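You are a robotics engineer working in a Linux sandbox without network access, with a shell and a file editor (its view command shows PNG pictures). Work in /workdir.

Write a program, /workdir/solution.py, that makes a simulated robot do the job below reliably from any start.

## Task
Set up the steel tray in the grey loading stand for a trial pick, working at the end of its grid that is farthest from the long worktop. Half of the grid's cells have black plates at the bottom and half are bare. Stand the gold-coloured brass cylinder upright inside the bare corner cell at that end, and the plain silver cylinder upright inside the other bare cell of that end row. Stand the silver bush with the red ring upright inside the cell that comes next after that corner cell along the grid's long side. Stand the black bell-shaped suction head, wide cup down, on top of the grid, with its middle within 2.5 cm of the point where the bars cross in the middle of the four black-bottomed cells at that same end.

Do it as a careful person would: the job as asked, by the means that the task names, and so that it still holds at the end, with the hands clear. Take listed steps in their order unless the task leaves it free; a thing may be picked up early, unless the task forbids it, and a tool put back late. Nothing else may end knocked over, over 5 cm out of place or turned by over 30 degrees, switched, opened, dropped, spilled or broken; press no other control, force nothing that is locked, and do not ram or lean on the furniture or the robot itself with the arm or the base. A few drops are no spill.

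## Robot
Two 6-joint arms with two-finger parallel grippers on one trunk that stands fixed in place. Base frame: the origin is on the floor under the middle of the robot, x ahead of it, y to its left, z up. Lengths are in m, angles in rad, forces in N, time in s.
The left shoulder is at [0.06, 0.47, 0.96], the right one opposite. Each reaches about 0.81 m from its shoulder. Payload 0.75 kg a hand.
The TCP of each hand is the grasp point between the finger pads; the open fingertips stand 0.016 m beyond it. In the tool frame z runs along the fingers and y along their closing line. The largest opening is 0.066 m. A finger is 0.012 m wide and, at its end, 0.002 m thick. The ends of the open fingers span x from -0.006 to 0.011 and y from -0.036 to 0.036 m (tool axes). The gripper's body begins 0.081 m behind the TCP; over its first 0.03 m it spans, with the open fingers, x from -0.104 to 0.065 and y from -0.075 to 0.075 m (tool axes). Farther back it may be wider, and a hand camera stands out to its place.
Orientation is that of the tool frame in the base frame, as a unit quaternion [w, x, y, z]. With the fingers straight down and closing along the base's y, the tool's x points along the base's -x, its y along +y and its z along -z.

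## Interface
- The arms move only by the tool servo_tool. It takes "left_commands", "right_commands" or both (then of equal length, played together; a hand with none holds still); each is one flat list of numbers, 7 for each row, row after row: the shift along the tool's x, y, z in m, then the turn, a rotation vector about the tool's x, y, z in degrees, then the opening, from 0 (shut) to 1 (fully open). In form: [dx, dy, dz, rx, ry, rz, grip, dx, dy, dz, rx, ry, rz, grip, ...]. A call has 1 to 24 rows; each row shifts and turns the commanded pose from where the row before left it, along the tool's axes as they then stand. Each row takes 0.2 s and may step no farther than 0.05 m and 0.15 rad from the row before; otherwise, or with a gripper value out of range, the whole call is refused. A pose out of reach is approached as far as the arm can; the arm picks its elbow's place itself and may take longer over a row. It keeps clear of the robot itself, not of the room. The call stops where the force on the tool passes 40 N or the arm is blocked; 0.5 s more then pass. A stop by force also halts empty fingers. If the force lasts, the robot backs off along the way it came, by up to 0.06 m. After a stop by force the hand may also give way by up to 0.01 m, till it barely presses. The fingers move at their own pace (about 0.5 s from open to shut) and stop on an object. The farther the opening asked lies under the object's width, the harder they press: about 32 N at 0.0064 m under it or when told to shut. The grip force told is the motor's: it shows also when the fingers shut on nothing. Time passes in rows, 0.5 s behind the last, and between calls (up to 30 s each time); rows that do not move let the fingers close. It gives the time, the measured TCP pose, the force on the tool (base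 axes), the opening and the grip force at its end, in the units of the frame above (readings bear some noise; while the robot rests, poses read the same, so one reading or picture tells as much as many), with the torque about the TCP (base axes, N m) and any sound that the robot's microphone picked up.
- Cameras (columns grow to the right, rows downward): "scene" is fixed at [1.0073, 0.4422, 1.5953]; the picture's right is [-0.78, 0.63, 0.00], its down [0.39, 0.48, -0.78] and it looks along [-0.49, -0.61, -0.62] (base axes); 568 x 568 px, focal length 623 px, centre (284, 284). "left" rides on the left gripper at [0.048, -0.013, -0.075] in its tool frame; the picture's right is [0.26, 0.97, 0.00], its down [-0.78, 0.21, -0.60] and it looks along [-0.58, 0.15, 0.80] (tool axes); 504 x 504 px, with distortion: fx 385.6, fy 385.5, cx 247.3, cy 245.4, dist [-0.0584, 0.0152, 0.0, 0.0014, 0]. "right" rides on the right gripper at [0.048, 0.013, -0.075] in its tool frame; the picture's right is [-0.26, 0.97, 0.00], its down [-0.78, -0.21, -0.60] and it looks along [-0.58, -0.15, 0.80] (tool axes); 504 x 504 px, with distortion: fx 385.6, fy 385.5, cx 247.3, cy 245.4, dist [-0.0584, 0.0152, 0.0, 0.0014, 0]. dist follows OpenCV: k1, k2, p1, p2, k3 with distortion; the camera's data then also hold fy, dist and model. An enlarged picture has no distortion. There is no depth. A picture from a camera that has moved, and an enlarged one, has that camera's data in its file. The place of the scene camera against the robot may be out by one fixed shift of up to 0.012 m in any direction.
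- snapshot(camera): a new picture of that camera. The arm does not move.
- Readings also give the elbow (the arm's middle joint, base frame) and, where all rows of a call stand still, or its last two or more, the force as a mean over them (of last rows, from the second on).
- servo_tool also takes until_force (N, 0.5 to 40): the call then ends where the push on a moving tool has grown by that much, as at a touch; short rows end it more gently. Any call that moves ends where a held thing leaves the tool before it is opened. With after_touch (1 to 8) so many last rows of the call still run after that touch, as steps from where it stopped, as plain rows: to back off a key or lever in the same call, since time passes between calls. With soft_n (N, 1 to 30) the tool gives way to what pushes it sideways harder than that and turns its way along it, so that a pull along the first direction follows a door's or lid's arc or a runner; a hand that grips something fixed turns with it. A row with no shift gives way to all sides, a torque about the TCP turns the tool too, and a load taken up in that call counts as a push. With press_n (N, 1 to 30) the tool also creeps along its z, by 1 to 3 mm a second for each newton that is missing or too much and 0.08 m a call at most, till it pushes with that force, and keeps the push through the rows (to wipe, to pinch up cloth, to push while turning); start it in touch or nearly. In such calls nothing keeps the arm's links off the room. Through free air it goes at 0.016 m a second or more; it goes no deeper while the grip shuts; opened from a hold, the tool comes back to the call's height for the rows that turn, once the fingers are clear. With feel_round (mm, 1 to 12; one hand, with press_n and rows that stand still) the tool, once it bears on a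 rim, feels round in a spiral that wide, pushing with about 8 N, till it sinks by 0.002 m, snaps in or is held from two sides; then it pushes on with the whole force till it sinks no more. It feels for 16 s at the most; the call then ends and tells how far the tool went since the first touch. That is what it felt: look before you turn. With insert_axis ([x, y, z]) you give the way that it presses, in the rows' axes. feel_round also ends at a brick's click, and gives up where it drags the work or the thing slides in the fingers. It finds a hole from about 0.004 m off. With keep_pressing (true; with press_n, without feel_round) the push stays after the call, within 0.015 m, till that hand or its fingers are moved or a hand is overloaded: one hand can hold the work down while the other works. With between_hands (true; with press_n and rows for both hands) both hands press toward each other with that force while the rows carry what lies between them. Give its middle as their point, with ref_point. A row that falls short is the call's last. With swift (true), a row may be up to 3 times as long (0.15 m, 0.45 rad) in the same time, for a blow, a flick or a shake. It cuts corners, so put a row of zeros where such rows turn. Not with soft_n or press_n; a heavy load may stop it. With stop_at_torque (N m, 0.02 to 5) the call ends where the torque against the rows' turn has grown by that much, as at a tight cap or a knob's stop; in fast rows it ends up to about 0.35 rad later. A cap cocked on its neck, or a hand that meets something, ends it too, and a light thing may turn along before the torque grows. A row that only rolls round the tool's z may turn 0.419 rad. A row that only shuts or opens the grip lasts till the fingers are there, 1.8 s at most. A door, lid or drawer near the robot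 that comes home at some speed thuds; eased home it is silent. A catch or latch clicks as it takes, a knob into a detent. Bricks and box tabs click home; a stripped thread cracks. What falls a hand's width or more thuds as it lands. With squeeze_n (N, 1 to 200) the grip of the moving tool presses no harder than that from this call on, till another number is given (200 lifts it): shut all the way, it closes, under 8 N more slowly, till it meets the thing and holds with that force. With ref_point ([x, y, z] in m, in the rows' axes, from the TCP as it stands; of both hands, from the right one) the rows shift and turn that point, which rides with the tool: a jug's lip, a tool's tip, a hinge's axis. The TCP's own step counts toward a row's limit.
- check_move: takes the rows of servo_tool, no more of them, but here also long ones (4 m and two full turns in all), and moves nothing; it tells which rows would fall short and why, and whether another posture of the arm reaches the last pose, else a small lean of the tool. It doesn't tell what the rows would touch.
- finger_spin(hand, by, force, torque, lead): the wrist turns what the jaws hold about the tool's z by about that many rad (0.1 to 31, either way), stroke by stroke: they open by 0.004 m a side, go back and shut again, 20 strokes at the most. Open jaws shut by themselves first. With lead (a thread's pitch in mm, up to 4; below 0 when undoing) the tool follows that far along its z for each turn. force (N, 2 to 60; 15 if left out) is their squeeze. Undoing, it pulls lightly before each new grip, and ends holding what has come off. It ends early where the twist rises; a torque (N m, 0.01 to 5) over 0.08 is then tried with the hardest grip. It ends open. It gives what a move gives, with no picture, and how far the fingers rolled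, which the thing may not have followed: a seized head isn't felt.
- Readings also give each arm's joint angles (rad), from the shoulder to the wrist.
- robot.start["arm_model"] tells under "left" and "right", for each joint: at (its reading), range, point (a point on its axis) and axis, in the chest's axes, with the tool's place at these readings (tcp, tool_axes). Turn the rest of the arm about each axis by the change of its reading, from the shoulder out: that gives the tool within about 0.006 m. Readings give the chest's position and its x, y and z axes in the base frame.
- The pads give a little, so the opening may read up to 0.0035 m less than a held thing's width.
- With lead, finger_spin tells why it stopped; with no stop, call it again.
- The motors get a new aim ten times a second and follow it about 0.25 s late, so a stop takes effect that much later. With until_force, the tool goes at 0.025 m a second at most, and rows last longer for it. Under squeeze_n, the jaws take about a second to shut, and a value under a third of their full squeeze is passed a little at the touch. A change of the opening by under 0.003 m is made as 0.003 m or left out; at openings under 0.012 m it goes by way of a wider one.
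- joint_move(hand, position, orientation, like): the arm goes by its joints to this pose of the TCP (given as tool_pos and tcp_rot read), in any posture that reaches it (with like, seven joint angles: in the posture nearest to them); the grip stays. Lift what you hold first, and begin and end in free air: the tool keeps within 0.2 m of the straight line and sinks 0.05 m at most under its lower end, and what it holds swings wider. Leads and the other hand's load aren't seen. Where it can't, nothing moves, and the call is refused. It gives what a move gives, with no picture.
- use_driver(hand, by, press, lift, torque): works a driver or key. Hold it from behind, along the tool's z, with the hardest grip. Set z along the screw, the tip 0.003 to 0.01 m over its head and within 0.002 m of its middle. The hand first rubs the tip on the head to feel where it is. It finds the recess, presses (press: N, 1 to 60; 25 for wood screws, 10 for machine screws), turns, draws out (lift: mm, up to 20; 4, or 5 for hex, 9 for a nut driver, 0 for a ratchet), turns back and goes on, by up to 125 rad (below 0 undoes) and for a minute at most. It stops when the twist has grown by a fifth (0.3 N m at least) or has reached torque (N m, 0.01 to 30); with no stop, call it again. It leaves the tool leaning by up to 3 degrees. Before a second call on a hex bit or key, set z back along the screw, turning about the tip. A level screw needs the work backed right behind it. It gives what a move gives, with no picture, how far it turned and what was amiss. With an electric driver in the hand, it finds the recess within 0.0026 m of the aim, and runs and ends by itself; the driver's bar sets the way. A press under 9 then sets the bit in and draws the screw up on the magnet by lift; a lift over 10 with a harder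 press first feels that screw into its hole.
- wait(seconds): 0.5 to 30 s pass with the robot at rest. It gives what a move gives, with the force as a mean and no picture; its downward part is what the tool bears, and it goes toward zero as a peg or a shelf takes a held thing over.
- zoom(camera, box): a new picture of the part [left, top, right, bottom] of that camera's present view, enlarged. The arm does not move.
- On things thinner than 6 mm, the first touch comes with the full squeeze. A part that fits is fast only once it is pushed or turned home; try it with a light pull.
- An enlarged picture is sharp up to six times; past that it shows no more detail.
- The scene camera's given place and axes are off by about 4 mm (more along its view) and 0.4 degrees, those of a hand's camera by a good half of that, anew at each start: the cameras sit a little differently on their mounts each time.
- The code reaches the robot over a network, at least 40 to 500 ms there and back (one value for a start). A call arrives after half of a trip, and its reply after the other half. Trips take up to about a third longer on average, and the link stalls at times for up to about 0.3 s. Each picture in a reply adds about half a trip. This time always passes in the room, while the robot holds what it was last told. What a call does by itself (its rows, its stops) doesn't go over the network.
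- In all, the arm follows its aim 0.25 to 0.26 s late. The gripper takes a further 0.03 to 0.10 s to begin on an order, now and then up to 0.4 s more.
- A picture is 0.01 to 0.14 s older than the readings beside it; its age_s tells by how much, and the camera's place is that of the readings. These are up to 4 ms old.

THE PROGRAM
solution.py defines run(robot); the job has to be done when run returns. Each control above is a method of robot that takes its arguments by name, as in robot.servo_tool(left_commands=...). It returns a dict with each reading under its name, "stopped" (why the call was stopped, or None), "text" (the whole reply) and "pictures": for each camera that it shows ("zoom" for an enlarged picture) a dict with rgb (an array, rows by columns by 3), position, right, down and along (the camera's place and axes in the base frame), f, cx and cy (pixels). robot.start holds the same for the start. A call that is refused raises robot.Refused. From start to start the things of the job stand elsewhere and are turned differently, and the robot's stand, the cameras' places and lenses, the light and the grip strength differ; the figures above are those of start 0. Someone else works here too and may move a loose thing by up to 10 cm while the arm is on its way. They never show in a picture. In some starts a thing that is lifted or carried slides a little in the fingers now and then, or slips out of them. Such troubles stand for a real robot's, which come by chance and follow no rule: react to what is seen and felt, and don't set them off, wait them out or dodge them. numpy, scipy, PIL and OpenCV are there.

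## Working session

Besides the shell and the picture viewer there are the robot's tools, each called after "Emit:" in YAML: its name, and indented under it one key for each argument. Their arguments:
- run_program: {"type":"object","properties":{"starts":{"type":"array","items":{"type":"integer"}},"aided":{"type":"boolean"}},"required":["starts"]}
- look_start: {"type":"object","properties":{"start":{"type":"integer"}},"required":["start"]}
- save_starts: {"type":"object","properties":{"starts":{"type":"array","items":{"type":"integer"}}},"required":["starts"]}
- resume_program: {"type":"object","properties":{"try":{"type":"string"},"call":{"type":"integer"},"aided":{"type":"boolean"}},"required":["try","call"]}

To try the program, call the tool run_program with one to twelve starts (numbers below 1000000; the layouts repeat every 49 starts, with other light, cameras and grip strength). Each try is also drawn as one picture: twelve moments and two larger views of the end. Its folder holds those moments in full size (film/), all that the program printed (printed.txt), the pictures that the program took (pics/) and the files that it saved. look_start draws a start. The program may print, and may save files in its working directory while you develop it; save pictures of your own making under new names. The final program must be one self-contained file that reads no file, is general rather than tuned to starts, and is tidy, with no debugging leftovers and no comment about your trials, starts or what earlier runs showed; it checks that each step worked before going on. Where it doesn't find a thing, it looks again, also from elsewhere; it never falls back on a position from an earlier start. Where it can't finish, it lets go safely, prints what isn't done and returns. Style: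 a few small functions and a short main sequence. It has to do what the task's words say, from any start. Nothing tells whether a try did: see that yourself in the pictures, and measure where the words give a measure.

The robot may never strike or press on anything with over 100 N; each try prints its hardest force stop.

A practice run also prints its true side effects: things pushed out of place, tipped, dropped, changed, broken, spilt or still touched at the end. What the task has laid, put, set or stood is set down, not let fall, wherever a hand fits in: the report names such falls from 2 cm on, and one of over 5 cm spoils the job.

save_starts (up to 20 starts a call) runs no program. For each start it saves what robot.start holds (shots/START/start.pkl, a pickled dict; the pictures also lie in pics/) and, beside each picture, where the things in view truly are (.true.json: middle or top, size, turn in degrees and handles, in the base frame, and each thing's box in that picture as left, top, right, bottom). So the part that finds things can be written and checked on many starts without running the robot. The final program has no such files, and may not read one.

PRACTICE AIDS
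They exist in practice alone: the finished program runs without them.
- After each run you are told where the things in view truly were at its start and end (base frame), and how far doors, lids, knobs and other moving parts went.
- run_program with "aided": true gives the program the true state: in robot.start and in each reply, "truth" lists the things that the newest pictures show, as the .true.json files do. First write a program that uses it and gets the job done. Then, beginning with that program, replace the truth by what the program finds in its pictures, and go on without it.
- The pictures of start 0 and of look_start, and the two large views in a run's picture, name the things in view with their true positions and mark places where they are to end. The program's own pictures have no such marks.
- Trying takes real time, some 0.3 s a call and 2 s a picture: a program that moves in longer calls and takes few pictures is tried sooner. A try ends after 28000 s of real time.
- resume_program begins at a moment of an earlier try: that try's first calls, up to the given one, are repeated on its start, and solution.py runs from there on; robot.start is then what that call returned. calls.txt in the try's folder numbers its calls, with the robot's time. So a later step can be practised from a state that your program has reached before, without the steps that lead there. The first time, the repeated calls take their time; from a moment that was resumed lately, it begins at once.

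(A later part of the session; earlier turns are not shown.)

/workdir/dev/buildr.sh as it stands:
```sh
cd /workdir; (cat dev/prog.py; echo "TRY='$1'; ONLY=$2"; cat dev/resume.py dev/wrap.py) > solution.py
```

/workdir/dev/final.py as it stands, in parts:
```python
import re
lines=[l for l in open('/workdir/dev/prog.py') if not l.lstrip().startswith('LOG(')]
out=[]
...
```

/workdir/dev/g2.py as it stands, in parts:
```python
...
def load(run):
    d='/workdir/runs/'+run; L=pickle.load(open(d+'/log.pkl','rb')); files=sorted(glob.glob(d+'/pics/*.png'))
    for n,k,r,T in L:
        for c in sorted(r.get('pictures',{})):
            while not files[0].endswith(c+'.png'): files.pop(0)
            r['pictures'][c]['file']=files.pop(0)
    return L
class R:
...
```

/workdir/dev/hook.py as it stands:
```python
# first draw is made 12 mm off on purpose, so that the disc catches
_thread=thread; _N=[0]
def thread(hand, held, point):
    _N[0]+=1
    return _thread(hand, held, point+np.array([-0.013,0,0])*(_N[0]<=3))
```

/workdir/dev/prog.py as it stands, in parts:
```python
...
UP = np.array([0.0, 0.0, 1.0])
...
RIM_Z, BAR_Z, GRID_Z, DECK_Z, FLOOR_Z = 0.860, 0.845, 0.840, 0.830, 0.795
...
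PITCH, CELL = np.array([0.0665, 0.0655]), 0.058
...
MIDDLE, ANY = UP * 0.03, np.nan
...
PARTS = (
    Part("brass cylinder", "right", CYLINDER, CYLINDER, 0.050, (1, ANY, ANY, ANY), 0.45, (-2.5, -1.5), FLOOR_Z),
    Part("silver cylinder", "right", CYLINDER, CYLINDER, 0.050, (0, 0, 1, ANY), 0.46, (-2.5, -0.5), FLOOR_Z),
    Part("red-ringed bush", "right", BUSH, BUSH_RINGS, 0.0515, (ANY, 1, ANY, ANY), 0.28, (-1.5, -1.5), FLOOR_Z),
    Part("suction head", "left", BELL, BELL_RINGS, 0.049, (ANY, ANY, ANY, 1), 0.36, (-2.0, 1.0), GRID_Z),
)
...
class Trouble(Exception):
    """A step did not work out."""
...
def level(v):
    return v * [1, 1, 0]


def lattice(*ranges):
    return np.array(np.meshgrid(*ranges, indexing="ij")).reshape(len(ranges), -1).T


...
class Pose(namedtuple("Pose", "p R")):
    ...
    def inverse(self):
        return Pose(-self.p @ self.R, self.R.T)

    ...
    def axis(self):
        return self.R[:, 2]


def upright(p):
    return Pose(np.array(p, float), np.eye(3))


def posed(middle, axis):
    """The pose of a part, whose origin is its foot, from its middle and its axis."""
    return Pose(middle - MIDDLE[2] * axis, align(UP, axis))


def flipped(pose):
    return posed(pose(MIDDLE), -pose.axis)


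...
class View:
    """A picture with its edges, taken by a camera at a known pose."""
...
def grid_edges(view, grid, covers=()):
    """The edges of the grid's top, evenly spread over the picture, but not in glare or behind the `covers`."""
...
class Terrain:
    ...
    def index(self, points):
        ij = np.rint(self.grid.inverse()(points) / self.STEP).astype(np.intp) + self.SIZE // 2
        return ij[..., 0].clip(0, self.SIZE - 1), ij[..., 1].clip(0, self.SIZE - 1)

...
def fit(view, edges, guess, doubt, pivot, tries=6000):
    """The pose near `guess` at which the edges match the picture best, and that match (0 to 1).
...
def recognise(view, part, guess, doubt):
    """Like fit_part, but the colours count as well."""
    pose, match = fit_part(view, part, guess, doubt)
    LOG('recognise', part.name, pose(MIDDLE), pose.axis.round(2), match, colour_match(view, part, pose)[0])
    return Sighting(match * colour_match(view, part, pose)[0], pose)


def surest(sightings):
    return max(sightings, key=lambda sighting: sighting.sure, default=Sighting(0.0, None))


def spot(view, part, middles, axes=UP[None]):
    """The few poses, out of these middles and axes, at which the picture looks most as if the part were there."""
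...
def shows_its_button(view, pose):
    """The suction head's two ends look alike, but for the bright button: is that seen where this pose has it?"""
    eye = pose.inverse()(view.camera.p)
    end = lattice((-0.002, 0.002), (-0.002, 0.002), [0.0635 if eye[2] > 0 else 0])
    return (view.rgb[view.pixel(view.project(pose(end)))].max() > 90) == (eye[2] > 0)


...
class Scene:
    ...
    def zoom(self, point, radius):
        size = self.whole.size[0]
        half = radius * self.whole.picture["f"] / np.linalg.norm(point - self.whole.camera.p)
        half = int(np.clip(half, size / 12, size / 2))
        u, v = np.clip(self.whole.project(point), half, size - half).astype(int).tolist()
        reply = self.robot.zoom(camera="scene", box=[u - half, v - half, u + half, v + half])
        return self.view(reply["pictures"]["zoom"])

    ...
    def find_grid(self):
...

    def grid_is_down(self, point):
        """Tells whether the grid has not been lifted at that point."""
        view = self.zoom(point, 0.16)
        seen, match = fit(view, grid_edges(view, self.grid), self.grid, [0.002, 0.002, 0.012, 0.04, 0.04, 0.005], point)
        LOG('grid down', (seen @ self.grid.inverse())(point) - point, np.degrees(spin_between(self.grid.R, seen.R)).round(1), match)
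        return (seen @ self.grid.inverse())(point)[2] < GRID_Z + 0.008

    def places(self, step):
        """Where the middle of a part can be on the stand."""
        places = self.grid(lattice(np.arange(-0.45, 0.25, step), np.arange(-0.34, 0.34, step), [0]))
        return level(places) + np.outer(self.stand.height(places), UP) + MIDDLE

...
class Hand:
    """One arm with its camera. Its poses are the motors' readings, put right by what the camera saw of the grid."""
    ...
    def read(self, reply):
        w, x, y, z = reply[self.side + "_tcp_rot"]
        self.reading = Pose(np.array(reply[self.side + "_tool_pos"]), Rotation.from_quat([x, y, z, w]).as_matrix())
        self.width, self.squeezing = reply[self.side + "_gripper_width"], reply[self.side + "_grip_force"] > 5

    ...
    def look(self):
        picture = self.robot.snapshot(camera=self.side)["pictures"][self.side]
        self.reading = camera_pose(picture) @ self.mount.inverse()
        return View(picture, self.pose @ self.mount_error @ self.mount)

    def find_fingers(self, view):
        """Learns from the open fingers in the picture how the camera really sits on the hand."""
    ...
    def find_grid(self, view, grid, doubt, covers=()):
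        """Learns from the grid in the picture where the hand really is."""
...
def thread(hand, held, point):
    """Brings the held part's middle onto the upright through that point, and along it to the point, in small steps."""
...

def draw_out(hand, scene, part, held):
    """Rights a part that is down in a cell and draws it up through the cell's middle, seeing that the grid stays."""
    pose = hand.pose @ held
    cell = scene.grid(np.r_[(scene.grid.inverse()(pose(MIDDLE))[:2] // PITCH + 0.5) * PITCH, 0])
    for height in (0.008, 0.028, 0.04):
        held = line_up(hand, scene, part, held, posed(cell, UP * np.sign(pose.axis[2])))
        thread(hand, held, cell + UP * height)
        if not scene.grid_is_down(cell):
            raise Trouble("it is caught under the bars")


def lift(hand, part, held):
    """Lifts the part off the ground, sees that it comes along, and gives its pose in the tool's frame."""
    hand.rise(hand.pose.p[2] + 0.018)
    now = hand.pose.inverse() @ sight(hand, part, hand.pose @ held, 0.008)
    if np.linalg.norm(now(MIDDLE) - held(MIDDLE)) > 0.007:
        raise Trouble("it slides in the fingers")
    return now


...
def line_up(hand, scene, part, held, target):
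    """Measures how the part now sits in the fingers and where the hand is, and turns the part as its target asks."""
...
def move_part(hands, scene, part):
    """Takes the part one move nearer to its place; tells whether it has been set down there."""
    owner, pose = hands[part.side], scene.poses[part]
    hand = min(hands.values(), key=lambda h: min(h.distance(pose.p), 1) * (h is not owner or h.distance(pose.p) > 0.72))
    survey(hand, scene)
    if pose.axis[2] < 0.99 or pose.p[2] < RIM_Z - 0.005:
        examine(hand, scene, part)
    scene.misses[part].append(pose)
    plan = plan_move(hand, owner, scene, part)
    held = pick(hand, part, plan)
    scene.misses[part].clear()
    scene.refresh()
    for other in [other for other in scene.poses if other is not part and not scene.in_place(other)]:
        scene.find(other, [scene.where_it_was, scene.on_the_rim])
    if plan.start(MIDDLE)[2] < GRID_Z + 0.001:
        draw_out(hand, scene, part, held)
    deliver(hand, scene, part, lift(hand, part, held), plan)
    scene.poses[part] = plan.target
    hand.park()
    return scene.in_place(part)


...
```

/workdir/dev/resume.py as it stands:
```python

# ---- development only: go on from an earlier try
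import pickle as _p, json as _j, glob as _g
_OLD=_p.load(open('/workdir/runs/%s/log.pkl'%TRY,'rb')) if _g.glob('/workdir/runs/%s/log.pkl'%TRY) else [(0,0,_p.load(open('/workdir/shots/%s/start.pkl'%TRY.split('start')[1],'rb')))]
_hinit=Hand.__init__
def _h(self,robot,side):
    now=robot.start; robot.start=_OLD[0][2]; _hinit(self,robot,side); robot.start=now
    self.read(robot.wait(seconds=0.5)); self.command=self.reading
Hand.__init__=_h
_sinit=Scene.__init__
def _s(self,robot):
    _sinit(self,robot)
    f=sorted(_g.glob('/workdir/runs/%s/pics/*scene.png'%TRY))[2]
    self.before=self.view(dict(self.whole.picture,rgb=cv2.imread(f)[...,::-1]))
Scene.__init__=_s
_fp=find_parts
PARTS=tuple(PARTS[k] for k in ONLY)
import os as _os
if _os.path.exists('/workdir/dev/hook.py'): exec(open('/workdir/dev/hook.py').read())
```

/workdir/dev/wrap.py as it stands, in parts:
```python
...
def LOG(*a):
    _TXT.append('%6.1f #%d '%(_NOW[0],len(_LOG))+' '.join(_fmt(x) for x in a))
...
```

```bash
cd /workdir && cat > dev/sh.sh <<'EOF'
grep -v "recognise\|change\| first \|centre\|fingers\|touch\|lean\|inhand\| miss \|carry\| down \[.*\] 0.0[0-9]* -\?0" /workdir/runs/$1/log.txt | sed 's/  */ /g' | awk '/truth/{k=$4; l[k]=$0; p=1; next} {if(p){for(k in l) print l[k]; delete l; p=0}; print}' | sed 's/^ *[0-9.]* //; s/suction head//; s/ pick \[.*\] to / to /' | cut -c1-75
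EOF
sh dev/sh.sh 050_start185 | head -95
```

```text
#7 scene grid [ 0.69 -0.004 0.838] 0.6074
#24 grid [-8.2 -9.8 -3.6] [-1.5 -0.9 0.8] 0.6168 674
#54 grid [ 1.1 -1.9 -1.6] [-0.2 0.2 0.3] 0.5702 647
#54 plan 3.805 0.008 222 to [0.33 0.068 0.888] [-0.87 -0.5 0. ] [-0.64 -0.3
#57 sight  [-0.5 7.9 -2.2] [4.3 5.6 0.1] 0.5302
#59 sight  [-2.6 -2.8 -0.8] [0.1 0.3 0. ] 0.5304
#62 sight  [ 0.4 -0.7 -0.7] [0. 0. 0.] 0.5111
#62 held [-0.5 -0. 0.1] 0.0547
#64 grid [-3.5 0.4 6.5] [2. 0.3 0.6] 0.5466 388
#70 truth suction h [0.523, 0.096, 0.847] 178
#72 grid down [-0.6 -0.1 0.8] [ 0.4 1.1 -0.2] 0.5787
#73 grid [-8.3 0.7 0.3] [-0.2 -0.2 -0.1] 0.5523 360
#79 truth suction h [0.53, 0.096, 0.866] 177
#78 truth steel cel [0.697, 0.0, 0.822] 1
#81 grid down [-0.7 0.8 9. ] [ 0.2 2.5 -0.3] 0.5896
#81 TROUBLE it is caught under the bars
#86 truth suction h [0.533, 0.092, 0.835] 180
#83 truth steel cel [0.699, -0.004, 0.817] 0
#100 grid [-9.9 -6.3 -3.1] [-1.4 -0.9 1.1] 0.6299 668
#104 grid [ 1. -2.3 -1.5] [-0.3 0.1 0.1] 0.5947 657
#104 plan 3.45 0.008 222 to [0.33 0.068 0.888] [-0.87 -0.5 0. ] [-0.64 -0.3
#107 sight  [ 1.5 1. -0.2] [ 1.3 3.5 -0. ] 0.5837
#109 sight  [ 0.1 -0.7 -1.7] [-0. -0.1 0. ] 0.5625
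#113 sight  [-0. -1.3 -1.1] [ 0.2 0.2 -0. ] 0.543
#113 held [0.6 0.6 0.8] 0.0547
#115 grid [ 8.3 -0.1 -2.2] [ 1.1 -0.1 0.1] 0.4901 382
#124 truth suction h [0.512, 0.089, 0.855] 168
#115 truth steel cel [0.696, -0.003, 0.817] 0
#128 grid down [-0.4 -1.2 11.1] [0.3 1.4 0. ] 0.565
#128 TROUBLE it is caught under the bars
#133 truth suction h [0.517, 0.084, 0.84] 180
#129 truth steel cel [0.695, -0.005, 0.817] 0
#155 grid [-5.8 -5.5 -3.2] [-1.4 -0.9 1.2] 0.6149 667
#159 grid [ 1.6 -2.5 -1.7] [-0.2 0.1 0.2] 0.5935 652
#159 plan 3.546 0.008 218 to [0.33 0.068 0.888] [-0.87 -0.5 0. ] [-0.68 -0.
#162 sight  [ 2.7 -0.2 -2.3] [ 2.2 2.7 -0. ] 0.5304
#164 sight  [-1.1 0.4 -0.4] [0.5 0.2 0. ] 0.5473
#167 sight  [ 0.4 -1.1 -1.2] [-0.4 0.7 -0. ] 0.5131
#167 held [ 0.4 -0.1 0.7] 0.0547
#169 grid [-1.9 2.9 3. ] [0.9 0.7 0.4] 0.531 378
#170 truth suction h [0.529, 0.093, 0.845] 179
#175 grid down [-1.8 -2.3 3.3] [0.3 0.3 0.1] 0.5342
#176 grid [-0.4 0.2 0.6] [ 0.1 0.2 -0.5] 0.4783 380
#183 truth suction h [0.53, 0.092, 0.869] 177
#185 grid down [2.2 0.9 8.9] [-0.2 -0.9 0.2] 0.5219
#185 TROUBLE it is caught under the bars
#190 truth suction h [0.529, 0.099, 0.835] 180
#204 grid [-5.1 -5.8 -2.8] [-1.4 -0.8 1.2] 0.6418 670
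#208 grid [ 1.1 -2.4 -2.7] [-0.3 -0. 0.1] 0.6105 644
#208 plan 3.576 0.008 222 to [0.463 0.29 0.888] [-0.5 -0.87 0. ] [-0.37 -0.
#211 sight  [2.8 0.7 1.4] [ 1.1 3.6 -0.1] 0.5487
#213 sight  [-1. -0.3 -1.8] [0.1 0. 0. ] 0.5141
#217 sight  [ 1. -1.4 -1.8] [ 0.3 -0.2 0. ] 0.5581
#217 held [ 0.8 -0.1 1.9] 0.0547
#219 grid [-2.6 1.4 2. ] [0.3 1.3 0.6] 0.5119 345
#227 truth suction h [0.53, 0.095, 0.85] 178
#229 grid down [1.6 0.4 8.2] [-0.1 -0.7 0.2] 0.5157
#229 TROUBLE it is caught under the bars
#238 truth suction h [0.537, 0.089, 0.84] 180
#252 grid [-5.2 -5.8 -3.3] [-1.4 -0.8 1.3] 0.6088 667
#256 grid [ 1.3 -2.1 -1.9] [-0.3 -0. 0.1] 0.584 656
#256 plan 3.697 0.008 218 to [0.33 0.068 0.888] [-0.87 -0.5 0. ] [-0.68 -0.
#259 sight  [ 0.8 2.4 -2.3] [3.1 4.6 0. ] 0.5451
#261 sight  [-0.5 -0.7 -0.4] [-0.1 0.1 -0. ] 0.5532
#266 sight  [ 0.6 -1. -1.5] [-0.2 0.1 -0. ] 0.5038
#266 held [0.6 0.4 1.1] 0.0547
#268 grid [-2. 0.6 3.3] [1. 0.6 0.4] 0.5477 434
#272 truth suction h [0.53, 0.094, 0.846] 178
#277 grid down [2. 0.7 8.7] [-0.2 -0.8 0.2] 0.5198
#277 TROUBLE it is caught under the bars
#285 truth suction h [0.537, 0.088, 0.84] 180
#299 grid [-5. -5.4 -3.3] [-1.3 -0.8 1.3] 0.618 674
#303 grid [ 1.2 -2.4 -1.5] [-0.3 -0.1 0.1] 0.5945 656
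#303 plan 3.678 0.008 218 to [0.33 0.068 0.888] [-0.87 -0.5 0. ] [-0.68 -0.
#306 sight  [ 1.4 2.1 -2.2] [ 2.5 4.7 -0. ] 0.5777
#308 sight  [-0.4 -1.1 -0.7] [ 0. -0.1 0. ] 0.5318
#311 sight  [ 0.7 -1.2 -1.5] [-0.3 0.7 -0. ] 0.5265
#311 held [-0.3 -0.3 2.2] 0.0547
#313 grid [-2.7 3.1 3.9] [1.7 0.4 0. ] 0.4994 423
#317 truth suction h [0.531, 0.09, 0.848] 178
#320 grid down [2. 0.7 8.7] [-0.2 -0.8 0.2] 0.5252
#320 TROUBLE it is caught under the bars
#326 truth suction h [0.525, 0.096, 0.838] 163
#347 grid [-4.8 -5.4 -3.4] [-1.3 -0.9 1.2] 0.65 666
#351 grid [ 0.8 -2.9 -2.1] [-0.4 0. 0.1] 0.5953 641
#351 plan 6.374 0.008 154 to [0.433 0.238 0.888] [0.5 0.87 0. ] [ 0.45 0.78
#354 sight  [-3.3 1.2 1.3] [ 0.4 -1.2 0.8] 0.549
#356 sight  [ 1.5 -1.3 -2.5] [-0.2 -0.5 0.1] 0.4521
#361 sight  [-3.6 -0. 0.1] [ 0.3 -0.3 0.3] 0.4999
#361 held [ 1.8 -1.7 -3.1] 0.0533
#363 grid [-4.3 4.1 5.5] [ 0.4 0.5 -0.2] 0.5911 618
#363 truth suction h [0.521, 0.099, 0.84] 175
#364 SHORT ['left hand out of reach, approached as far as the arm can: row 
#365 SHORT ['left hand out of reach, approached as far as the arm can: row 
#365 truth suction h [0.522, 0.1, 0.842] 175
```

```bash
cd /workdir && python - <<'EOF'
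p='/workdir/dev/prog.py'; s=open(p).read()
a=s.index('def draw_out('); b=s.index('def lift(')
s=s[:a]+'''def draw_out(hand, scene, part, held):
    """Rights a part that is down in a cell and draws it up through the cell's middle, seeing that the grid stays."""
    pose = hand.pose @ held
    cell = scene.grid(np.r_[(scene.grid.inverse()(pose(MIDDLE))[:2] // PITCH + 0.5) * PITCH, 0])
    before = scene.grid_height(cell)
    for height in (0.008, 0.038):
        held = line_up(hand, scene, part, held, posed(cell, UP * np.sign(pose.axis[2])))
        thread(hand, held, cell + UP * height)
    if scene.grid_height(cell) > before + 0.01:
        thread(hand, held, cell)
        raise Trouble("it is caught under the bars")


'''+s[b:]
a=s.index('    def grid_is_down('); b=s.index('    def places(')
s=s[:a]+'''    def grid_height(self, point):
        """How high that point of the grid seems to lie now."""
        view = self.zoom(point, 0.16)
        seen = fit(view, grid_edges(view, self.grid), self.grid, [0.003, 0.003, 0.012, 0.04, 0.04, 0.005], point)[0]
        down = view.camera.R[:, 1]
        LOG('grid height', (seen @ self.grid.inverse())(point) - point, ((seen @ self.grid.inverse())(point) - point) @ down / down[2])
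        return point[2] + ((seen @ self.grid.inverse())(point) - point) @ down / down[2]

'''+s[b:]
open(p,'w').write(s)
EOF
sh dev/buildr.sh 045_start185 "[3]"; sed -i 's/|lean\\|inhand/|lean\\|sight\\|held\\|inhand/' dev/sh.sh
```

```text
(no output)
```

Emit:
resume_program:
  try: "045_start185"
  call: 205
  aided: true

```text
start 185: the program ran to its end; ended at 664 s after 193 calls; force stops 0; side effects: none; picture: runs/051_start185/film.png
truly, at the start (base frame, m): red-ringed short bush middle [0.608, -0.242, 0.889], turned -169.0 degrees; second outer open grid cell top [0.599, -0.098, 0.795], turned 90.0 degrees; aluminium blank middle [0.67, -0.3, 0.89], turned -66.0 degrees; first inner open grid cell top [0.532, -0.033, 0.795], turned 90.0 degrees; brass blank middle [0.325, -0.171, 0.89], turned -75.0 degrees; first outer open grid cell top [0.532, -0.098, 0.795], turned 90.0 degrees; suction head middle [0.495, 0.263, 0.89], turned 28.0 degrees; steel cell grid middle [0.698, -0.002, 0.817], turned 90.0 degrees; vent button middle [0.495, 0.263, 0.922], slid to -0.0 (shut 0.0, open 0.003); black nest plate middle [0.599, 0.063, 0.8], turned 90.0 degrees
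truly, at the end (base frame, m): red-ringed short bush middle [0.601, -0.096, 0.824], turned -159.0 degrees; second outer open grid cell top [0.599, -0.098, 0.795], turned 90.0 degrees; aluminium blank middle [0.535, -0.031, 0.825], turned -36.0 degrees; first inner open grid cell top [0.532, -0.033, 0.795], turned 90.0 degrees; brass blank middle [0.535, -0.097, 0.825], turned -86.0 degrees; first outer open grid cell top [0.532, -0.098, 0.795], turned 90.0 degrees; suction head middle [0.572, 0.064, 0.87], turned 24.0 degrees; steel cell grid middle [0.698, 0.0, 0.817], turned 90.0 degrees
truly, parts that move: vent button slides from 0 (shut) to 3 (open) mm: -0 at the start, -0 to -0 on the way, -0 at the end; sliding carrier plate slides from 0 (shut) to 240 (open) mm: 0 at the start, 0 to 0 on the way, 0 at the end
```

```bash
cd /workdir && sh dev/sh.sh 051_start185 | head -40; rm dev/hook.py; sh dev/buildr.sh 045_start185 "[3]"
```

```text
#7 scene grid [ 0.69 -0.004 0.838] 0.6081
#24 grid [-8.3 -9.9 -4. ] [-1.5 -0.9 0.8] 0.6116 674
#28 grid [ 0.8 -1.7 -0.6] [-0.2 0.2 0.2] 0.5614 650
#28 plan 3.494 0.008 222 to [0.33 0.068 0.888] [-0.87 -0.5 0. ] [-0.64 -0.3
#39 grid height [-1.3 -0.6 -0.5] 0.000996
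#40 grid [-3. 10. 2.1] [0.4 0.8 0.2] 0.5388 319
#47 truth suction h [0.52, 0.089, 0.848] 178
#49 grid [ 2.1 -7.4 -0.2] [ 0.3 0.3 -0.1] 0.4673 323
#57 truth suction h [0.519, 0.096, 0.88] 178
#57 truth steel cel [0.698, 0.0, 0.831] 4
#59 grid height [-0.1 -0.1 23.1] 0.02328
#70 truth suction h [0.518, 0.096, 0.854] 178
#70 truth steel cel [0.698, 0.0, 0.817] 0
#71 TROUBLE it is caught under the bars
#80 truth suction h [0.521, 0.093, 0.835] 180
#94 grid [ -9.1 -10.6 -3.2] [-1.5 -0.9 1.1] 0.64 649
#98 grid [ 1.9 -2. -2.6] [-0.2 -0. 0.2] 0.5732 643
#98 plan 3.642 0.008 218 to [0.33 0.068 0.888] [-0.87 -0.5 0. ] [-0.68 -0.3
#108 grid height [-0.7 0.9 -0.1] 1.316e-05
#109 grid [3.3 1.7 1.4] [ 1.5 -1.2 1.1] 0.5125 473
#117 truth suction h [0.527, 0.098, 0.853] 178
#119 grid [-6.5 0.4 6.3] [ 0.2 1.6 -0.5] 0.5804 444
#123 truth suction h [0.535, 0.098, 0.876] 179
#125 grid height [-0.5 1.5 -0.5] -0.001012
#141 truth suction h [0.313, 0.063, 0.888] 89
#157 grid [ 3.8 0.2 -1.1] [-0.5 0. -0.2] 0.5439 183
#157 plan 2.975 0.049 46 to [0.556 0.06 0.84 ] [0. 0. 1.] [ 0.55 -0.46 -0.6
#178 truth suction h [0.561, 0.066, 0.89] 2
#180 grid [-7.7 -0.9 2.3] [-0. 0.1 -0.3] 0.6936 230
```

Emit:
resume_program:
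  try: "045_start185"
  call: 232
  aided: true

```text
start 185: the program ran to its end; ended at 687 s after 122 calls; force stops 0; side effects: none; picture: runs/052_start185/film.png
truly, at the start (base frame, m): red-ringed short bush middle [0.608, -0.242, 0.889], turned -169.0 degrees; second outer open grid cell top [0.599, -0.098, 0.795], turned 90.0 degrees; aluminium blank middle [0.67, -0.3, 0.89], turned -66.0 degrees; first inner open grid cell top [0.532, -0.033, 0.795], turned 90.0 degrees; brass blank middle [0.325, -0.171, 0.89], turned -75.0 degrees; first outer open grid cell top [0.532, -0.098, 0.795], turned 90.0 degrees; suction head middle [0.495, 0.263, 0.89], turned 28.0 degrees; steel cell grid middle [0.698, -0.002, 0.817], turned 90.0 degrees; vent button middle [0.495, 0.263, 0.922], slid to -0.0 (shut 0.0, open 0.003); black nest plate middle [0.599, 0.063, 0.8], turned 90.0 degrees
truly, at the end (base frame, m): red-ringed short bush middle [0.601, -0.096, 0.824], turned -159.0 degrees; second outer open grid cell top [0.599, -0.098, 0.795], turned 90.0 degrees; aluminium blank middle [0.535, -0.031, 0.825], turned -36.0 degrees; first inner open grid cell top [0.532, -0.033, 0.795], turned 90.0 degrees; brass blank middle [0.535, -0.097, 0.825], turned -86.0 degrees; first outer open grid cell top [0.532, -0.098, 0.795], turned 90.0 degrees; suction head middle [0.568, 0.063, 0.87], turned -6.0 degrees; steel cell grid middle [0.697, -0.002, 0.817], turned 90.0 degrees
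truly, parts that move: vent button slides from 0 (shut) to 3 (open) mm: -0 at the start, -0 to -0 on the way, -0 at the end; sliding carrier plate slides from 0 (shut) to 240 (open) mm: 0 at the start, 0 to 0 on the way, 0 at the end
```

```bash
cd /workdir && for r in 038_start146 020_start25; do head -3 runs/$r/calls.txt | cut -c1-150; grep -h "^TRY=\|^WHICH" runs/$r/solution.py; head -1 runs/$r/log.txt; done; grep -n "drawn" runs/038_start146/log.txt runs/020_start25/log.txt | head -3; ls shots | tr '\n' ' ' | cut -c1-300
```

```text
1 2.6 s servo_tool
2 5.1 s servo_tool
3 5.3 s snapshot
TRY='036_start146'; ONLY=[1]
 150.8 #7 scene grid [ 0.695 -0.007  0.842] 0.6111
1 2.4 s servo_tool
2 4.2 s servo_tool
3 4.3 s snapshot
TRY='018_start25'; ONLY=[3]
 408.2 #7 scene grid [ 0.696 -0.009  0.842] 0.6068
runs/038_start146/log.txt:99: 237.7 #39 drawn [-3.3 13.1  0.5]
runs/038_start146/log.txt:144: 289.4 #74 drawn [0.  6.4 0.4]
runs/038_start146/log.txt:169: 307.5 #87 drawn [-0.7 -0.6 30.3]
0 1 10 11 12 13 14 15 16 17 174 18 185 19 2 20 21 22 23 24 25 26 27 28 29 3 30 31 32 33 34 35 36 37 38 39 4 40 41 42 43 44 45 46 47 48 5 6 7 8 9 
```

```bash
cd /workdir && awk '$2>140 && $2<152' runs/036_start146/calls.txt | tail -5; echo; awk '$2>398 && $2<409' runs/018_start25/calls.txt | tail -5; grep -h "^TRY=" runs/018_start25/solution.py runs/036_start146/solution.py; sh dev/buildr.sh 036_start146 "[1]"
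```

```text
107 144.9 s zoom
108 146.1 s zoom
109 149.7 s servo_tool
110 151.4 s servo_tool
111 151.5 s snapshot

293 402.9 s snapshot
294 403.2 s zoom
295 404.2 s zoom
296 405.3 s zoom
297 406.6 s zoom
```

```bash
cd /workdir && sed -n 96,106p runs/036_start146/calls.txt | tr '\n' ';'; echo; sed -n 288,293p runs/018_start25/calls.txt | tr '\n' ';'
```

```text
96 130.8 s servo_tool;97 132.1 s servo_tool;98 133.6 s servo_tool;99 134.8 s servo_tool;100 136.6 s servo_tool;101 137.7 s servo_tool;102 138.6 s servo_tool;103 141.6 s servo_tool;104 141.8 s snapshot;105 142.3 s zoom;106 143.6 s zoom;
288 396.2 s servo_tool;289 397.6 s servo_tool;290 399.2 s servo_tool;291 402.0 s servo_tool;292 402.8 s servo_tool;293 402.9 s snapshot;
```

Emit:
resume_program:
  try: "036_start146"
  call: 108
  aided: true

```text
start 146: the program ran to its end; ended at 300 s after 86 calls; force stops 0; side effects: none; picture: runs/053_start146/film.png
truly, at the start (base frame, m): red-ringed short bush middle [0.51, -0.296, 0.889], turned -22.0 degrees; second outer open grid cell top [0.599, -0.098, 0.795], turned 90.0 degrees; aluminium blank middle [0.66, -0.271, 0.89], turned 149.0 degrees; first inner open grid cell top [0.532, -0.033, 0.795], turned 90.0 degrees; brass blank middle [0.405, -0.29, 0.89], turned 139.0 degrees; first outer open grid cell top [0.532, -0.098, 0.795], turned 90.0 degrees; suction head middle [0.473, 0.262, 0.89], turned 10.0 degrees; steel cell grid middle [0.698, -0.002, 0.817], turned 90.0 degrees; vent button middle [0.473, 0.262, 0.922], slid to -0.0 (shut 0.0, open 0.003); black nest plate middle [0.599, 0.063, 0.8], turned 90.0 degrees
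truly, at the end (base frame, m): red-ringed short bush middle [0.51, -0.296, 0.889], turned -22.0 degrees; second outer open grid cell top [0.599, -0.098, 0.795], turned 90.0 degrees; aluminium blank middle [0.538, -0.032, 0.825], turned 173.0 degrees; first inner open grid cell top [0.532, -0.033, 0.795], turned 90.0 degrees; brass blank middle [0.534, -0.098, 0.825], turned 147.0 degrees; first outer open grid cell top [0.532, -0.098, 0.795], turned 90.0 degrees; suction head middle [0.473, 0.262, 0.89], turned 10.0 degrees; steel cell grid middle [0.698, -0.001, 0.817], turned 90.0 degrees; vent button middle [0.473, 0.262, 0.922], slid to -0.0 (shut 0.0, open 0.003)
truly, parts that move: vent button slides from 0 (shut) to 3 (open) mm: -0 at the start, -0 to -0 on the way, -0 at the end; sliding carrier plate slides from 0 (shut) to 240 (open) mm: 0 at the start, 0 to 0 on the way, 0 at the end
```

```bash
cd /workdir && sh dev/sh.sh 053_start146 | head -14; sh dev/buildr.sh 018_start25 "[3]"
```

```text
#7 scene grid [ 0.695 -0.007 0.842] 0.6118
#24 grid [-3.3 -6.2 1.2] [-1.9 -1.9 0.3] 0.5628 671
#28 grid [ 0.8 -0.2 -0.9] [-0.2 0. -0. ] 0.5656 662
#28 plan 1.326 0.055 32 to [ 0.529 -0.04 0.795] [0. 0. 1.] [ 0.41 0.34 -0.8
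#39 grid height [-0.5 -0.1 0.3] 0.0007751
#40 grid [0.5 0.1 2.4] [0.2 0.2 0.7] 0.5221 404
#48 truth aluminium [0.532, -0.033, 0.847] 1
#50 grid [-0.5 0.1 0.5] [ 0.2 0.3 -0.3] 0.5224 390
#58 truth aluminium [0.532, -0.032, 0.879] 2
#60 grid height [-0.6 -0.2 -0.1] 0.0005697
#65 truth aluminium [0.53, -0.035, 0.915] 1
#67 grid [-2.7 -0.2 0.5] [-0. -0.3 -0.2] 0.5476 424
```

Emit:
resume_program:
  try: "018_start25"
  call: 297
  aided: true

```text
start 25: the program ran to its end; ended at 1041 s after 198 calls; force stops 3, the hardest at 40 N; side effects: suction head tipped; blank tipped; grid was pushed out of place; suction head was let fall 4 cm into its place; picture: runs/054_start25/film.png
truly, at the start (base frame, m): red-ringed short bush middle [0.413, -0.274, 0.889], turned -139.0 degrees; second outer open grid cell top [0.599, -0.098, 0.795], turned 90.0 degrees; aluminium blank middle [0.643, -0.239, 0.89], turned 74.0 degrees; brass blank middle [0.338, -0.174, 0.89], turned 108.0 degrees; first outer open grid cell top [0.532, -0.098, 0.795], turned 90.0 degrees; suction head middle [0.533, 0.268, 0.89], turned -141.0 degrees; steel cell grid middle [0.698, -0.002, 0.817], turned 90.0 degrees; vent button middle [0.533, 0.268, 0.922], slid to -0.0 (shut 0.0, open 0.003); black nest plate middle [0.599, 0.063, 0.8], turned 90.0 degrees
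truly, at the end (base frame, m): red-ringed short bush middle [0.6, -0.096, 0.824], turned -134.0 degrees; second outer open grid cell top [0.599, -0.098, 0.795], turned 90.0 degrees; aluminium blank middle [0.531, -0.031, 0.825], turned -35.0 degrees; brass blank middle [0.531, -0.096, 0.825], turned 99.0 degrees; suction head middle [0.522, 0.099, 0.835], turned 83.0 degrees; steel cell grid middle [0.697, -0.003, 0.836], turned 90.0 degrees
truly, parts that move: vent button slides from 0 (shut) to 3 (open) mm: -0 at the start, -0 to -0 on the way, -0 at the end; sliding carrier plate slides from 0 (shut) to 240 (open) mm: 0 at the start, 0 to 0 on the way, 0 at the end
Not done: the suction head is not in its place
```

```bash
cd /workdir && sh dev/sh.sh 054_start25 | head -48; grep -n "centre" runs/054_start25/log.txt | head -30 | sed 's/  */ /g' | cut -d' ' -f3- | tr '\n' ';'
```

```text
#7 scene grid [ 0.696 -0.009 0.842] 0.6027
#24 grid [ -1.8 -16.1 -3.6] [-3.4 -0.9 4.7] 0.5674 677
#28 grid [ 1.3 -1.2 -3.5] [ 0.3 -0.2 0.5] 0.5099 618
#28 plan 5.472 0.008 146 to [0.44 0.234 0.888] [0.5 0.87 0. ] [ 0.41 0.72 -
#43 truth suction h [0.527, 0.095, 0.852] 174
#45 STOP stopped in row 3 (left hand): the force on the tool passed its lim
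#46 SHORT []
#46 truth suction h [0.523, 0.098, 0.853] 173
#46 STOP stopped in row 5 (left hand): the force on the tool passed its lim
#47 SHORT []
#50 truth suction h [0.525, 0.101, 0.89] 174
#50 truth steel cel [0.698, -0.001, 0.836] 5
#50 STOP stopped in row 2 (left hand): the force on the tool passed its lim
#51 SHORT []
#51 TROUBLE stopped in row 2 (left hand): the force on the tool passed its 
#56 truth suction h [0.522, 0.099, 0.835] 180
#78 grid [-15.2 -2.4 -32.8] [-3.5 -4.6 5. ] 0.4903 661
#82 grid [ 2.8 -0.7 1.1] [2.2 0.2 0.2] 0.5178 489
#82 plan 6.054 0.049 84 to [0.44 0.234 0.888] [0.5 0.87 0. ] [-0.05 -0.09 -
#85 TROUBLE it is not where it was expected
#99 grid [ -8.2 -3.6 -39.3] [-2.7 -5.1 4.8] 0.5293 676
#122 grid [-1.1 -3. 2.6] [2.6 0.1 0.6] 0.5381 325
#122 plan 7.7 0.008 94 to [0.44 0.234 0.888] [0.5 0.87 0. ] [ 0.03 0.06 -1.
#125 TROUBLE it is not where it was expected
#139 grid [ -8.5 -3.6 -38.8] [-2.8 -5. 4.8] 0.5279 675
```

```bash
cd /workdir && python - <<'EOF'
p='/workdir/dev/prog.py'; s=open(p).read()
old="    if plan.start(MIDDLE)[2] < GRID_Z + 0.001:\n"
assert old in s
s=s.replace(old,"    if plan.start(MIDDLE)[2] < GRID_Z + 0.002 + 0.012 * abs(plan.start.axis[2]):\n")
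open(p,'w').write(s)
EOF
grep "#28 recognise" runs/054_start25/log.txt | cut -c1-110; sh dev/buildr.sh 018_start25 "[3]"
```

```text
 529.9 #28 recognise suction head [0.53  0.09  0.847] [-0.65  0.48  0.59] 0.414 1
 529.9 #28 recognise suction head [0.524 0.092 0.873] [ 0.53 -0.4  -0.75] 0.3957 1
 529.9 #28 recognise suction head [0.539 0.107 0.848] [ 0.    0.93 -0.38] 0.3785 1
 529.9 #28 recognise suction head [0.575 0.118 0.876] [ 0.    0.93 -0.38] 0.3755 1
 529.9 #28 recognise suction head [0.545 0.078 0.834] [-0.66  0.44  0.61] 0.4239 1
 529.9 #28 recognise suction head [0.52  0.097 0.88 ] [ 0.54 -0.44 -0.72] 0.4616 1
 529.9 #28 recognise suction head [0.539 0.105 0.847] [ 0.04  0.91 -0.42] 0.3227 1
 529.9 #28 recognise suction head [0.577 0.127 0.898] [-0.    0.93 -0.38] 0.4314 1
```

Emit:
resume_program:
  try: "018_start25"
  call: 297
  aided: true

```text
start 25: the program ran to its end; ended at 724 s after 119 calls; force stops 3, the hardest at 40 N; side effects: suction head tipped; blank tipped; picture: runs/055_start25/film.png
truly, at the start (base frame, m): red-ringed short bush middle [0.413, -0.274, 0.889], turned -139.0 degrees; second outer open grid cell top [0.599, -0.098, 0.795], turned 90.0 degrees; aluminium blank middle [0.643, -0.239, 0.89], turned 74.0 degrees; brass blank middle [0.338, -0.174, 0.89], turned 108.0 degrees; first outer open grid cell top [0.532, -0.098, 0.795], turned 90.0 degrees; suction head middle [0.533, 0.268, 0.89], turned -141.0 degrees; steel cell grid middle [0.698, -0.002, 0.817], turned 90.0 degrees; vent button middle [0.533, 0.268, 0.922], slid to -0.0 (shut 0.0, open 0.003); black nest plate middle [0.599, 0.063, 0.8], turned 90.0 degrees
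truly, at the end (base frame, m): red-ringed short bush middle [0.6, -0.096, 0.824], turned -134.0 degrees; second outer open grid cell top [0.599, -0.098, 0.795], turned 90.0 degrees; aluminium blank middle [0.531, -0.031, 0.825], turned -35.0 degrees; brass blank middle [0.531, -0.096, 0.825], turned 99.0 degrees; first outer open grid cell top [0.532, -0.098, 0.795], turned 90.0 degrees; suction head middle [0.528, 0.1, 0.835], turned 89.0 degrees; steel cell grid middle [0.698, -0.001, 0.817], turned 90.0 degrees
truly, parts that move: vent button slides from 0 (shut) to 3 (open) mm: -0 at the start, -0 to -0 on the way, -0 at the end; sliding carrier plate slides from 0 (shut) to 240 (open) mm: 0 at the start, 0 to 0 on the way, 0 at the end
Not done: the suction head is not in its place
```

```bash
cd /workdir && grep -v "change\| first \|centre\|fingers\|touch\|lean\|inhand\|carry" runs/055_start25/log.txt | awk '!/recognise/ || $(NF-1)>0.4 && $NF>0.5' | sed 's/  */ /g; s/^ *[0-9.]* //; s/suction head//; s/ pick \[.*\] to / to /' | cut -c1-85 | head -60; cd dev; python - <<'EOF'
from g2 import *
L=load('055_start25'); ims=[]
fs=[p['file'] for i,x in enumerate(L) for c,p in x[2].get('pictures',{}).items() if c=='left' and i>25][:3]
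z=[p['file'] for i,x in enumerate(L) for c,p in x[2].get('pictures',{}).items() if c=='zoom' and i==24]
cv2.imwrite('/workdir/view/a.png',np.hstack([cv2.resize(cv2.imread(f),(380,380)) for f in z+fs]))
EOF
```

```text
#7 scene grid [ 0.696 -0.009 0.842] 0.6066
#16 recognise  [0.515 0.075 0.817] [0. 0.01 1. ] 0.5599 1
#16 recognise  [0.516 0.077 0.819] [0. 0.01 1. ] 0.5733 1
#16 recognise  [0.512 0.068 0.814] [-0.14 -0.22 -0.96] 0.4119 1
#16 recognise  [0.513 0.072 0.813] [ 0.62 0.78 -0.03] 0.4512 1
#19 recognise  [0.528 0.091 0.837] [-0.05 -0.05 1. ] 0.5048 1
#21 recognise  [0.527 0.09 0.836] [-0.04 -0.05 1. ] 0.507 1
#21 recognise  [0.541 0.109 0.86 ] [-0.01 -0.01 -1. ] 0.4035 1
#21 recognise  [0.522 0.084 0.828] [-0.04 -0.03 1. ] 0.5132 1
#21 recognise  [0.542 0.11 0.861] [-0.01 -0.01 -1. ] 0.4077 1
#24 grid [ -1.9 -16.2 -3.9] [-3.5 -0.9 4.7] 0.5738 677
#28 grid [ 1.1 -3.1 -4.3] [-0.1 -0.1 0.4] 0.5291 615
#28 recognise  [0.522 0.094 0.877] [ 0.54 -0.41 -0.74] 0.4244 1
#28 recognise  [0.546 0.077 0.832] [-0.67 0.43 0.61] 0.4826 1
#28 recognise  [0.52 0.095 0.879] [ 0.54 -0.42 -0.73] 0.45 1
#28 recognise  [0.541 0.078 0.821] [-0.01 -0.05 1. ] 0.5597 1
#28 plan 5.475 0.008 146 to [0.44 0.234 0.888] [0.5 0.87 0. ] [ 0.41 0.72 -0.56]
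#31 sight  [ 19.2 -20.7 -38.3] [ 2.4 5. -1.1] 0.5097
#33 sight  [ 0. 0.9 -0.9] [-0.5 -0.5 -0. ] 0.4368
#36 miss [-1.5 1.5 0.1]
#38 sight  [ 0.9 1.5 -3.5] [-0.2 0.3 -0.2] 0.3728
#38 held [1.3 3.4 2.5] 0.054
#39 truth suction h [0.528, 0.095, 0.84] 173
#40 truth suction h [0.528, 0.095, 0.849] 173
#41 truth suction h [0.528, 0.096, 0.852] 173
#43 sight  [-0.1 -0.6 0.5] [0.5 0.1 0.4] 0.4169
#43 STOP stopped in row 3 (left hand): the force on the tool passed its limit at 40 N
#44 SHORT []
#44 TROUBLE (held?) stopped in row 3 (left hand): the force on the tool passed its li
#44 truth suction h [0.527, 0.099, 0.853] 173
#44 STOP stopped in row 5 (left hand): the force on the tool passed its limit at 40 N
#45 SHORT []
#45 TROUBLE (held?) stopped in row 5 (left hand): the force on the tool passed its li
#45 truth suction h [0.526, 0.101, 0.856] 173
#45 truth steel cel [0.697, 0.0, 0.817] 0
#45 STOP stopped in row 5 (left hand): the force on the tool passed its limit at 40 N
#46 SHORT []
#46 TROUBLE (held?) stopped in row 5 (left hand): the force on the tool passed its li
#46 TROUBLE stopped in row 5 (left hand): the force on the tool passed its limit at 4
#51 truth suction h [0.528, 0.099, 0.836] 178
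#63 recognise  [0.524 0.089 0.834] [-0.05 -0.04 1. ] 0.5359 1
#66 grid [ -2.3 -17. -3.4] [-3.4 -0.8 4.6] 0.5739 682
#86 recognise  [0.524 0.089 0.834] [-0.05 -0.04 1. ] 0.5307 1
#106 recognise  [0.528 0.095 0.842] [0.1 0.1 0.99] 0.4355 1
```

View /workdir/view/a.png

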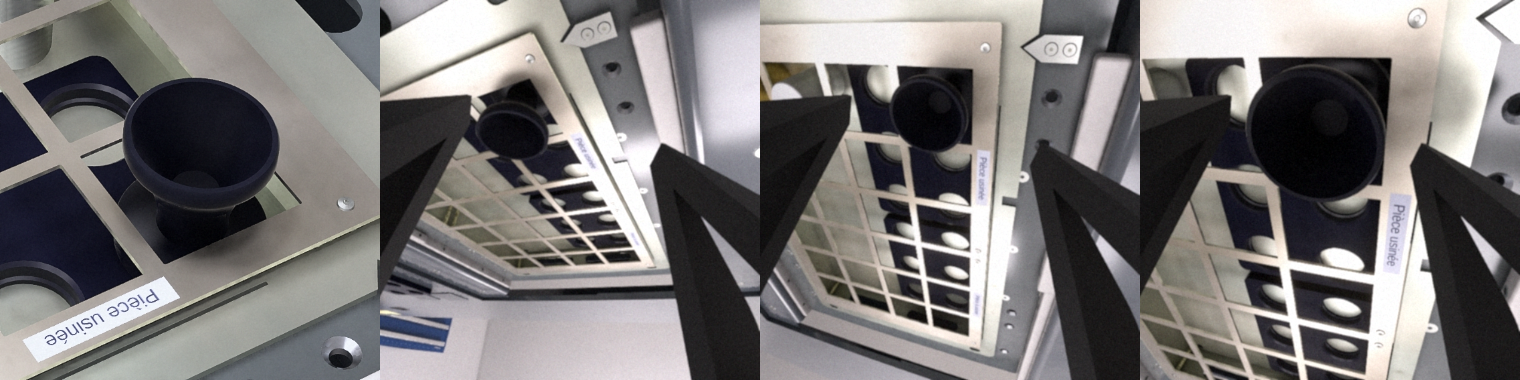

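```bash
cd /workdir/dev && cat > g7.py <<'EOF'
# collects close views and scene zooms of a fallen suction head
import sys,re,glob,pickle,numpy as np,prog
from g2 import *
from multiprocessing import Pool
def one(f):
    run=f.split('/')[-2]; txt=open(f).read(); out=[]
    want=sorted(set(map(int,re.findall(r'#(\d+) recognise suction',txt)))&set(map(int,re.findall(r'#(\d+) grid \[',txt))))
    if not want: return out
    r=R(); r.L=load(run); r.start=r.L[0][2]
    if 'arm_model' not in r.start or 'left' not in r.start['pictures']:
        g=glob.glob('/workdir/shots/%s/start.pkl'%run.split('start')[1])
        if not g: return out
        r.start=pickle.load(open(g[0],'rb'))
    h=Hand(r,'left'); grid=upright([*map(float,re.findall(r'scene grid \[\s*(\S+)\s+(\S+)',txt)[-1]),GRID_Z])
    first=next((i for i in map(int,re.findall(r'#(\d+) fingers',txt)) if 'left' in r.L[i-1][2].get('pictures',{})),None)
    if not first: return out
    r.i=first-1; v=h.look(); h.find_fingers(v); h.find_grid(v,grid,0.01); last=None
    for i in want:
        T=r.L[i-1][3]
        if 'left' not in r.L[i-1][2].get('pictures',{}) or 'suction head' not in T or (T['steel cell grid'].get('tilt') or 0)>0: continue
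        true=np.array(T['suction head']['centre'])+level(grid.p-T['steel cell grid']['centre'])
        if last is not None and np.linalg.norm(true-last)<0.004 or len(out)>2: continue
        last=true; r.i=i-1; v=h.look(); h.find_grid(v,grid,0.005)
        out.append(dict(run=run,i=i,pic={k:x for k,x in v.picture.items() if k!='rgb'},cam=v.camera,true=true,tilt=T['suction head'].get('tilt'),grid=grid))
    return out
if __name__=='__main__':
    cv2.setNumThreads(1)
    out=sum(Pool(2).map(one,sorted(glob.glob('/workdir/runs/*/log.txt')),1),[]); pickle.dump(out,open('/tmp/fh.pkl','wb')); print(len(out))
EOF
cat > g8.py <<'EOF'
import pickle,numpy as np,cv2,prog
from prog import *
from multiprocessing import Pool
prog.LOG=lambda *a:None
part=PARTS[3]
def fallen(view,near):
    z = np.linspace(1, -1, 500); bearing = np.arange(len(z)) * np.pi * (3 - np.sqrt(5))
    axes = np.c_[np.sqrt(1 - z * z) * np.cos(bearing), np.sqrt(1 - z * z) * np.sin(bearing), z]
    middles = near + lattice(*[np.arange(-0.026, 0.027, 0.002)] * 2, [0]) @ view.camera.R.T
    a = [recognise(view, part, guess, 0.008) for guess in spot(view, part, middles, axes)]
    a2 = a+[recognise(view, part, s.pose, 0.012) for s in a]
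    b = a2+[recognise(view, part, flipped(s.pose), 0.008) for s in a2 if not shows_its_button(view,s.pose)]
    c = b+[recognise(view, part, g, 0.008) for g in list(spot(view, part, middles, -UP[None]))[:1]]
    return [surest(s for s in f if shows_its_button(view,s.pose)) for f in (a2,b,c)]
def one(d):
    v=View(dict(d['pic'],rgb=cv2.imread(d['pic']['file'])[...,::-1].copy()),d['cam'])
    txt='%s %d t%s z%.3f '%(d['run'],d['i'],d['tilt'],d['true'][2])
    for off in ([-.008,-.008,-.012],[.012,.016,.02]):
        txt+=' | '+' '.join('%.2f/%2d/%3d'%(s.sure,1000*np.linalg.norm(s.pose(MIDDLE)-d['true']),np.degrees(np.arccos(s.pose.axis[2]))) if s.pose else '    none   ' for s in fallen(v,d['true']+off))
    return txt
if __name__=='__main__':
    cv2.setNumThreads(1)
    for t in Pool(2).imap(one,pickle.load(open('/tmp/fh.pkl','rb'))): print(t,flush=True)
EOF
export OMP_NUM_THREADS=1 OPENBLAS_NUM_THREADS=1; python g7.py && python g8.py > /tmp/g8.txt; cat /tmp/g8.txt
```

```text
28
018_start24 311 t141 z0.847  | 0.65/ 3/141 0.65/ 3/141 0.65/ 3/141 | 0.62/ 5/137 0.62/ 5/137 0.62/ 5/137
018_start24 351 t89 z0.888  | 0.43/11/ 86 0.43/11/ 86 0.43/11/ 86 | 0.51/ 3/ 90 0.51/ 3/ 90 0.51/ 3/ 90
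018_start25 312 t180 z0.835  | 0.66/11/172 0.66/11/172 0.66/11/172 | 0.65/11/172 0.65/11/172 0.65/11/172
019_start25 27 t180 z0.835  | 0.60/ 2/178 0.60/ 2/178 0.60/ 2/178 | 0.45/31/137 0.54/ 4/177 0.56/ 2/176
019_start25 76 t179 z0.835  | 0.00/52/  0 0.00/52/  0 0.00/52/  0 | 0.00/11/  0 0.00/11/  0 0.00/11/  0
020_start25 27 t180 z0.835  | 0.56/ 2/175 0.61/10/173 0.61/10/173 | 0.55/ 3/174 0.55/ 3/174 0.55/ 3/174
020_start25 106 t89 z0.888  | 0.45/12/ 87 0.45/12/ 87 0.45/12/ 87 | 0.45/13/ 86 0.45/13/ 86 0.45/13/ 86
023_start47 211 t0 z0.870  | 0.71/ 4/  1 0.71/ 4/  1 0.71/ 4/  1 | 0.67/ 5/  0 0.69/ 4/  0 0.69/ 4/  0
024_start47 413 t13 z0.864  | 0.69/ 4/ 12 0.69/ 4/ 12 0.69/ 4/ 12 | 0.69/ 4/ 12 0.69/ 4/ 12 0.69/ 4/ 12
024_start5 305 t107 z0.867  | 0.52/ 6/107 0.52/ 6/107 0.52/ 6/107 | 0.52/ 6/107 0.52/ 6/107 0.52/ 6/107
032_start125 218 t89 z0.888  | 0.56/ 9/ 93 0.61/13/ 91 0.61/13/ 91 | 0.56/ 9/ 93 0.59/11/ 91 0.59/11/ 91
032_start125 253 t89 z0.888  | 0.56/12/ 91 0.56/12/ 91 0.56/12/ 91 | 0.55/12/ 91 0.55/12/ 91 0.55/12/ 91
032_start131 199 t91 z0.867  | 0.53/ 7/ 92 0.53/ 7/ 92 0.53/ 7/ 92 | 0.53/ 7/ 92 0.53/ 7/ 92 0.53/ 7/ 92
032_start131 253 t0 z0.870  | 0.70/ 2/  0 0.70/ 2/  0 0.70/ 2/  0 | 0.70/ 2/  0 0.70/ 2/  0 0.70/ 2/  0
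048_start185 28 t180 z0.835  | 0.66/ 4/174 0.66/ 4/174 0.66/ 4/174 | 0.45/39/138 0.47/42/137 0.47/42/137
048_start185 88 t89 z0.888  | 0.47/ 4/ 91 0.47/ 4/ 91 0.47/ 4/ 91 | 0.46/ 3/ 91 0.46/ 3/ 91 0.46/ 3/ 91
049_start185 28 t180 z0.835  | 0.71/ 7/171 0.71/ 7/171 0.71/ 7/171 | 0.47/40/139 0.47/40/139 0.61/ 1/179
049_start185 131 t180 z0.835  | 0.75/10/171 0.75/10/171 0.75/10/171 | 0.73/14/169 0.73/14/169 0.73/14/169
050_start185 54 t180 z0.835  | 0.71/ 6/172 0.71/ 6/172 0.71/ 6/172 | 0.38/33/ 96 0.44/43/139 0.44/43/139
050_start185 104 t180 z0.835  | 0.68/ 7/172 0.68/ 7/172 0.68/ 7/172 | 0.45/30/138 0.45/30/138 0.57/ 1/179
050_start185 159 t180 z0.840  | 0.59/ 2/173 0.59/ 2/173 0.59/ 2/173 | 0.57/ 1/174 0.57/ 1/174 0.57/ 1/174
051_start185 28 t180 z0.835  | 0.66/ 6/171 0.66/ 6/171 0.66/ 6/171 | 0.64/ 8/170 0.64/ 8/170 0.64/ 8/170
051_start185 98 t180 z0.835  | 0.64/ 6/173 0.65/ 5/174 0.65/ 5/174 | 0.51/44/136 0.51/44/136 0.62/ 2/178
051_start185 157 t89 z0.888  | 0.43/ 3/ 91 0.43/ 3/ 91 0.43/ 3/ 91 | 0.42/ 3/ 91 0.42/ 3/ 91 0.42/ 3/ 91
052_start185 28 t180 z0.835  | 0.66/ 4/174 0.68/ 3/174 0.68/ 3/174 | 0.67/ 3/174 0.67/ 3/174 0.67/ 3/174
052_start185 88 t89 z0.888  | 0.47/ 2/ 90 0.47/ 2/ 90 0.47/ 2/ 90 | 0.47/ 3/ 90 0.47/ 3/ 90 0.47/ 3/ 90
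054_start25 28 t180 z0.835  | 0.64/11/171 0.64/11/171 0.64/11/171 | 0.46/39/136 0.65/ 9/173 0.65/ 9/173
055_start25 28 t180 z0.835  | 0.65/12/171 0.66/11/172 0.66/11/172 | 0.65/11/171 0.65/11/171 0.65/11/171
```

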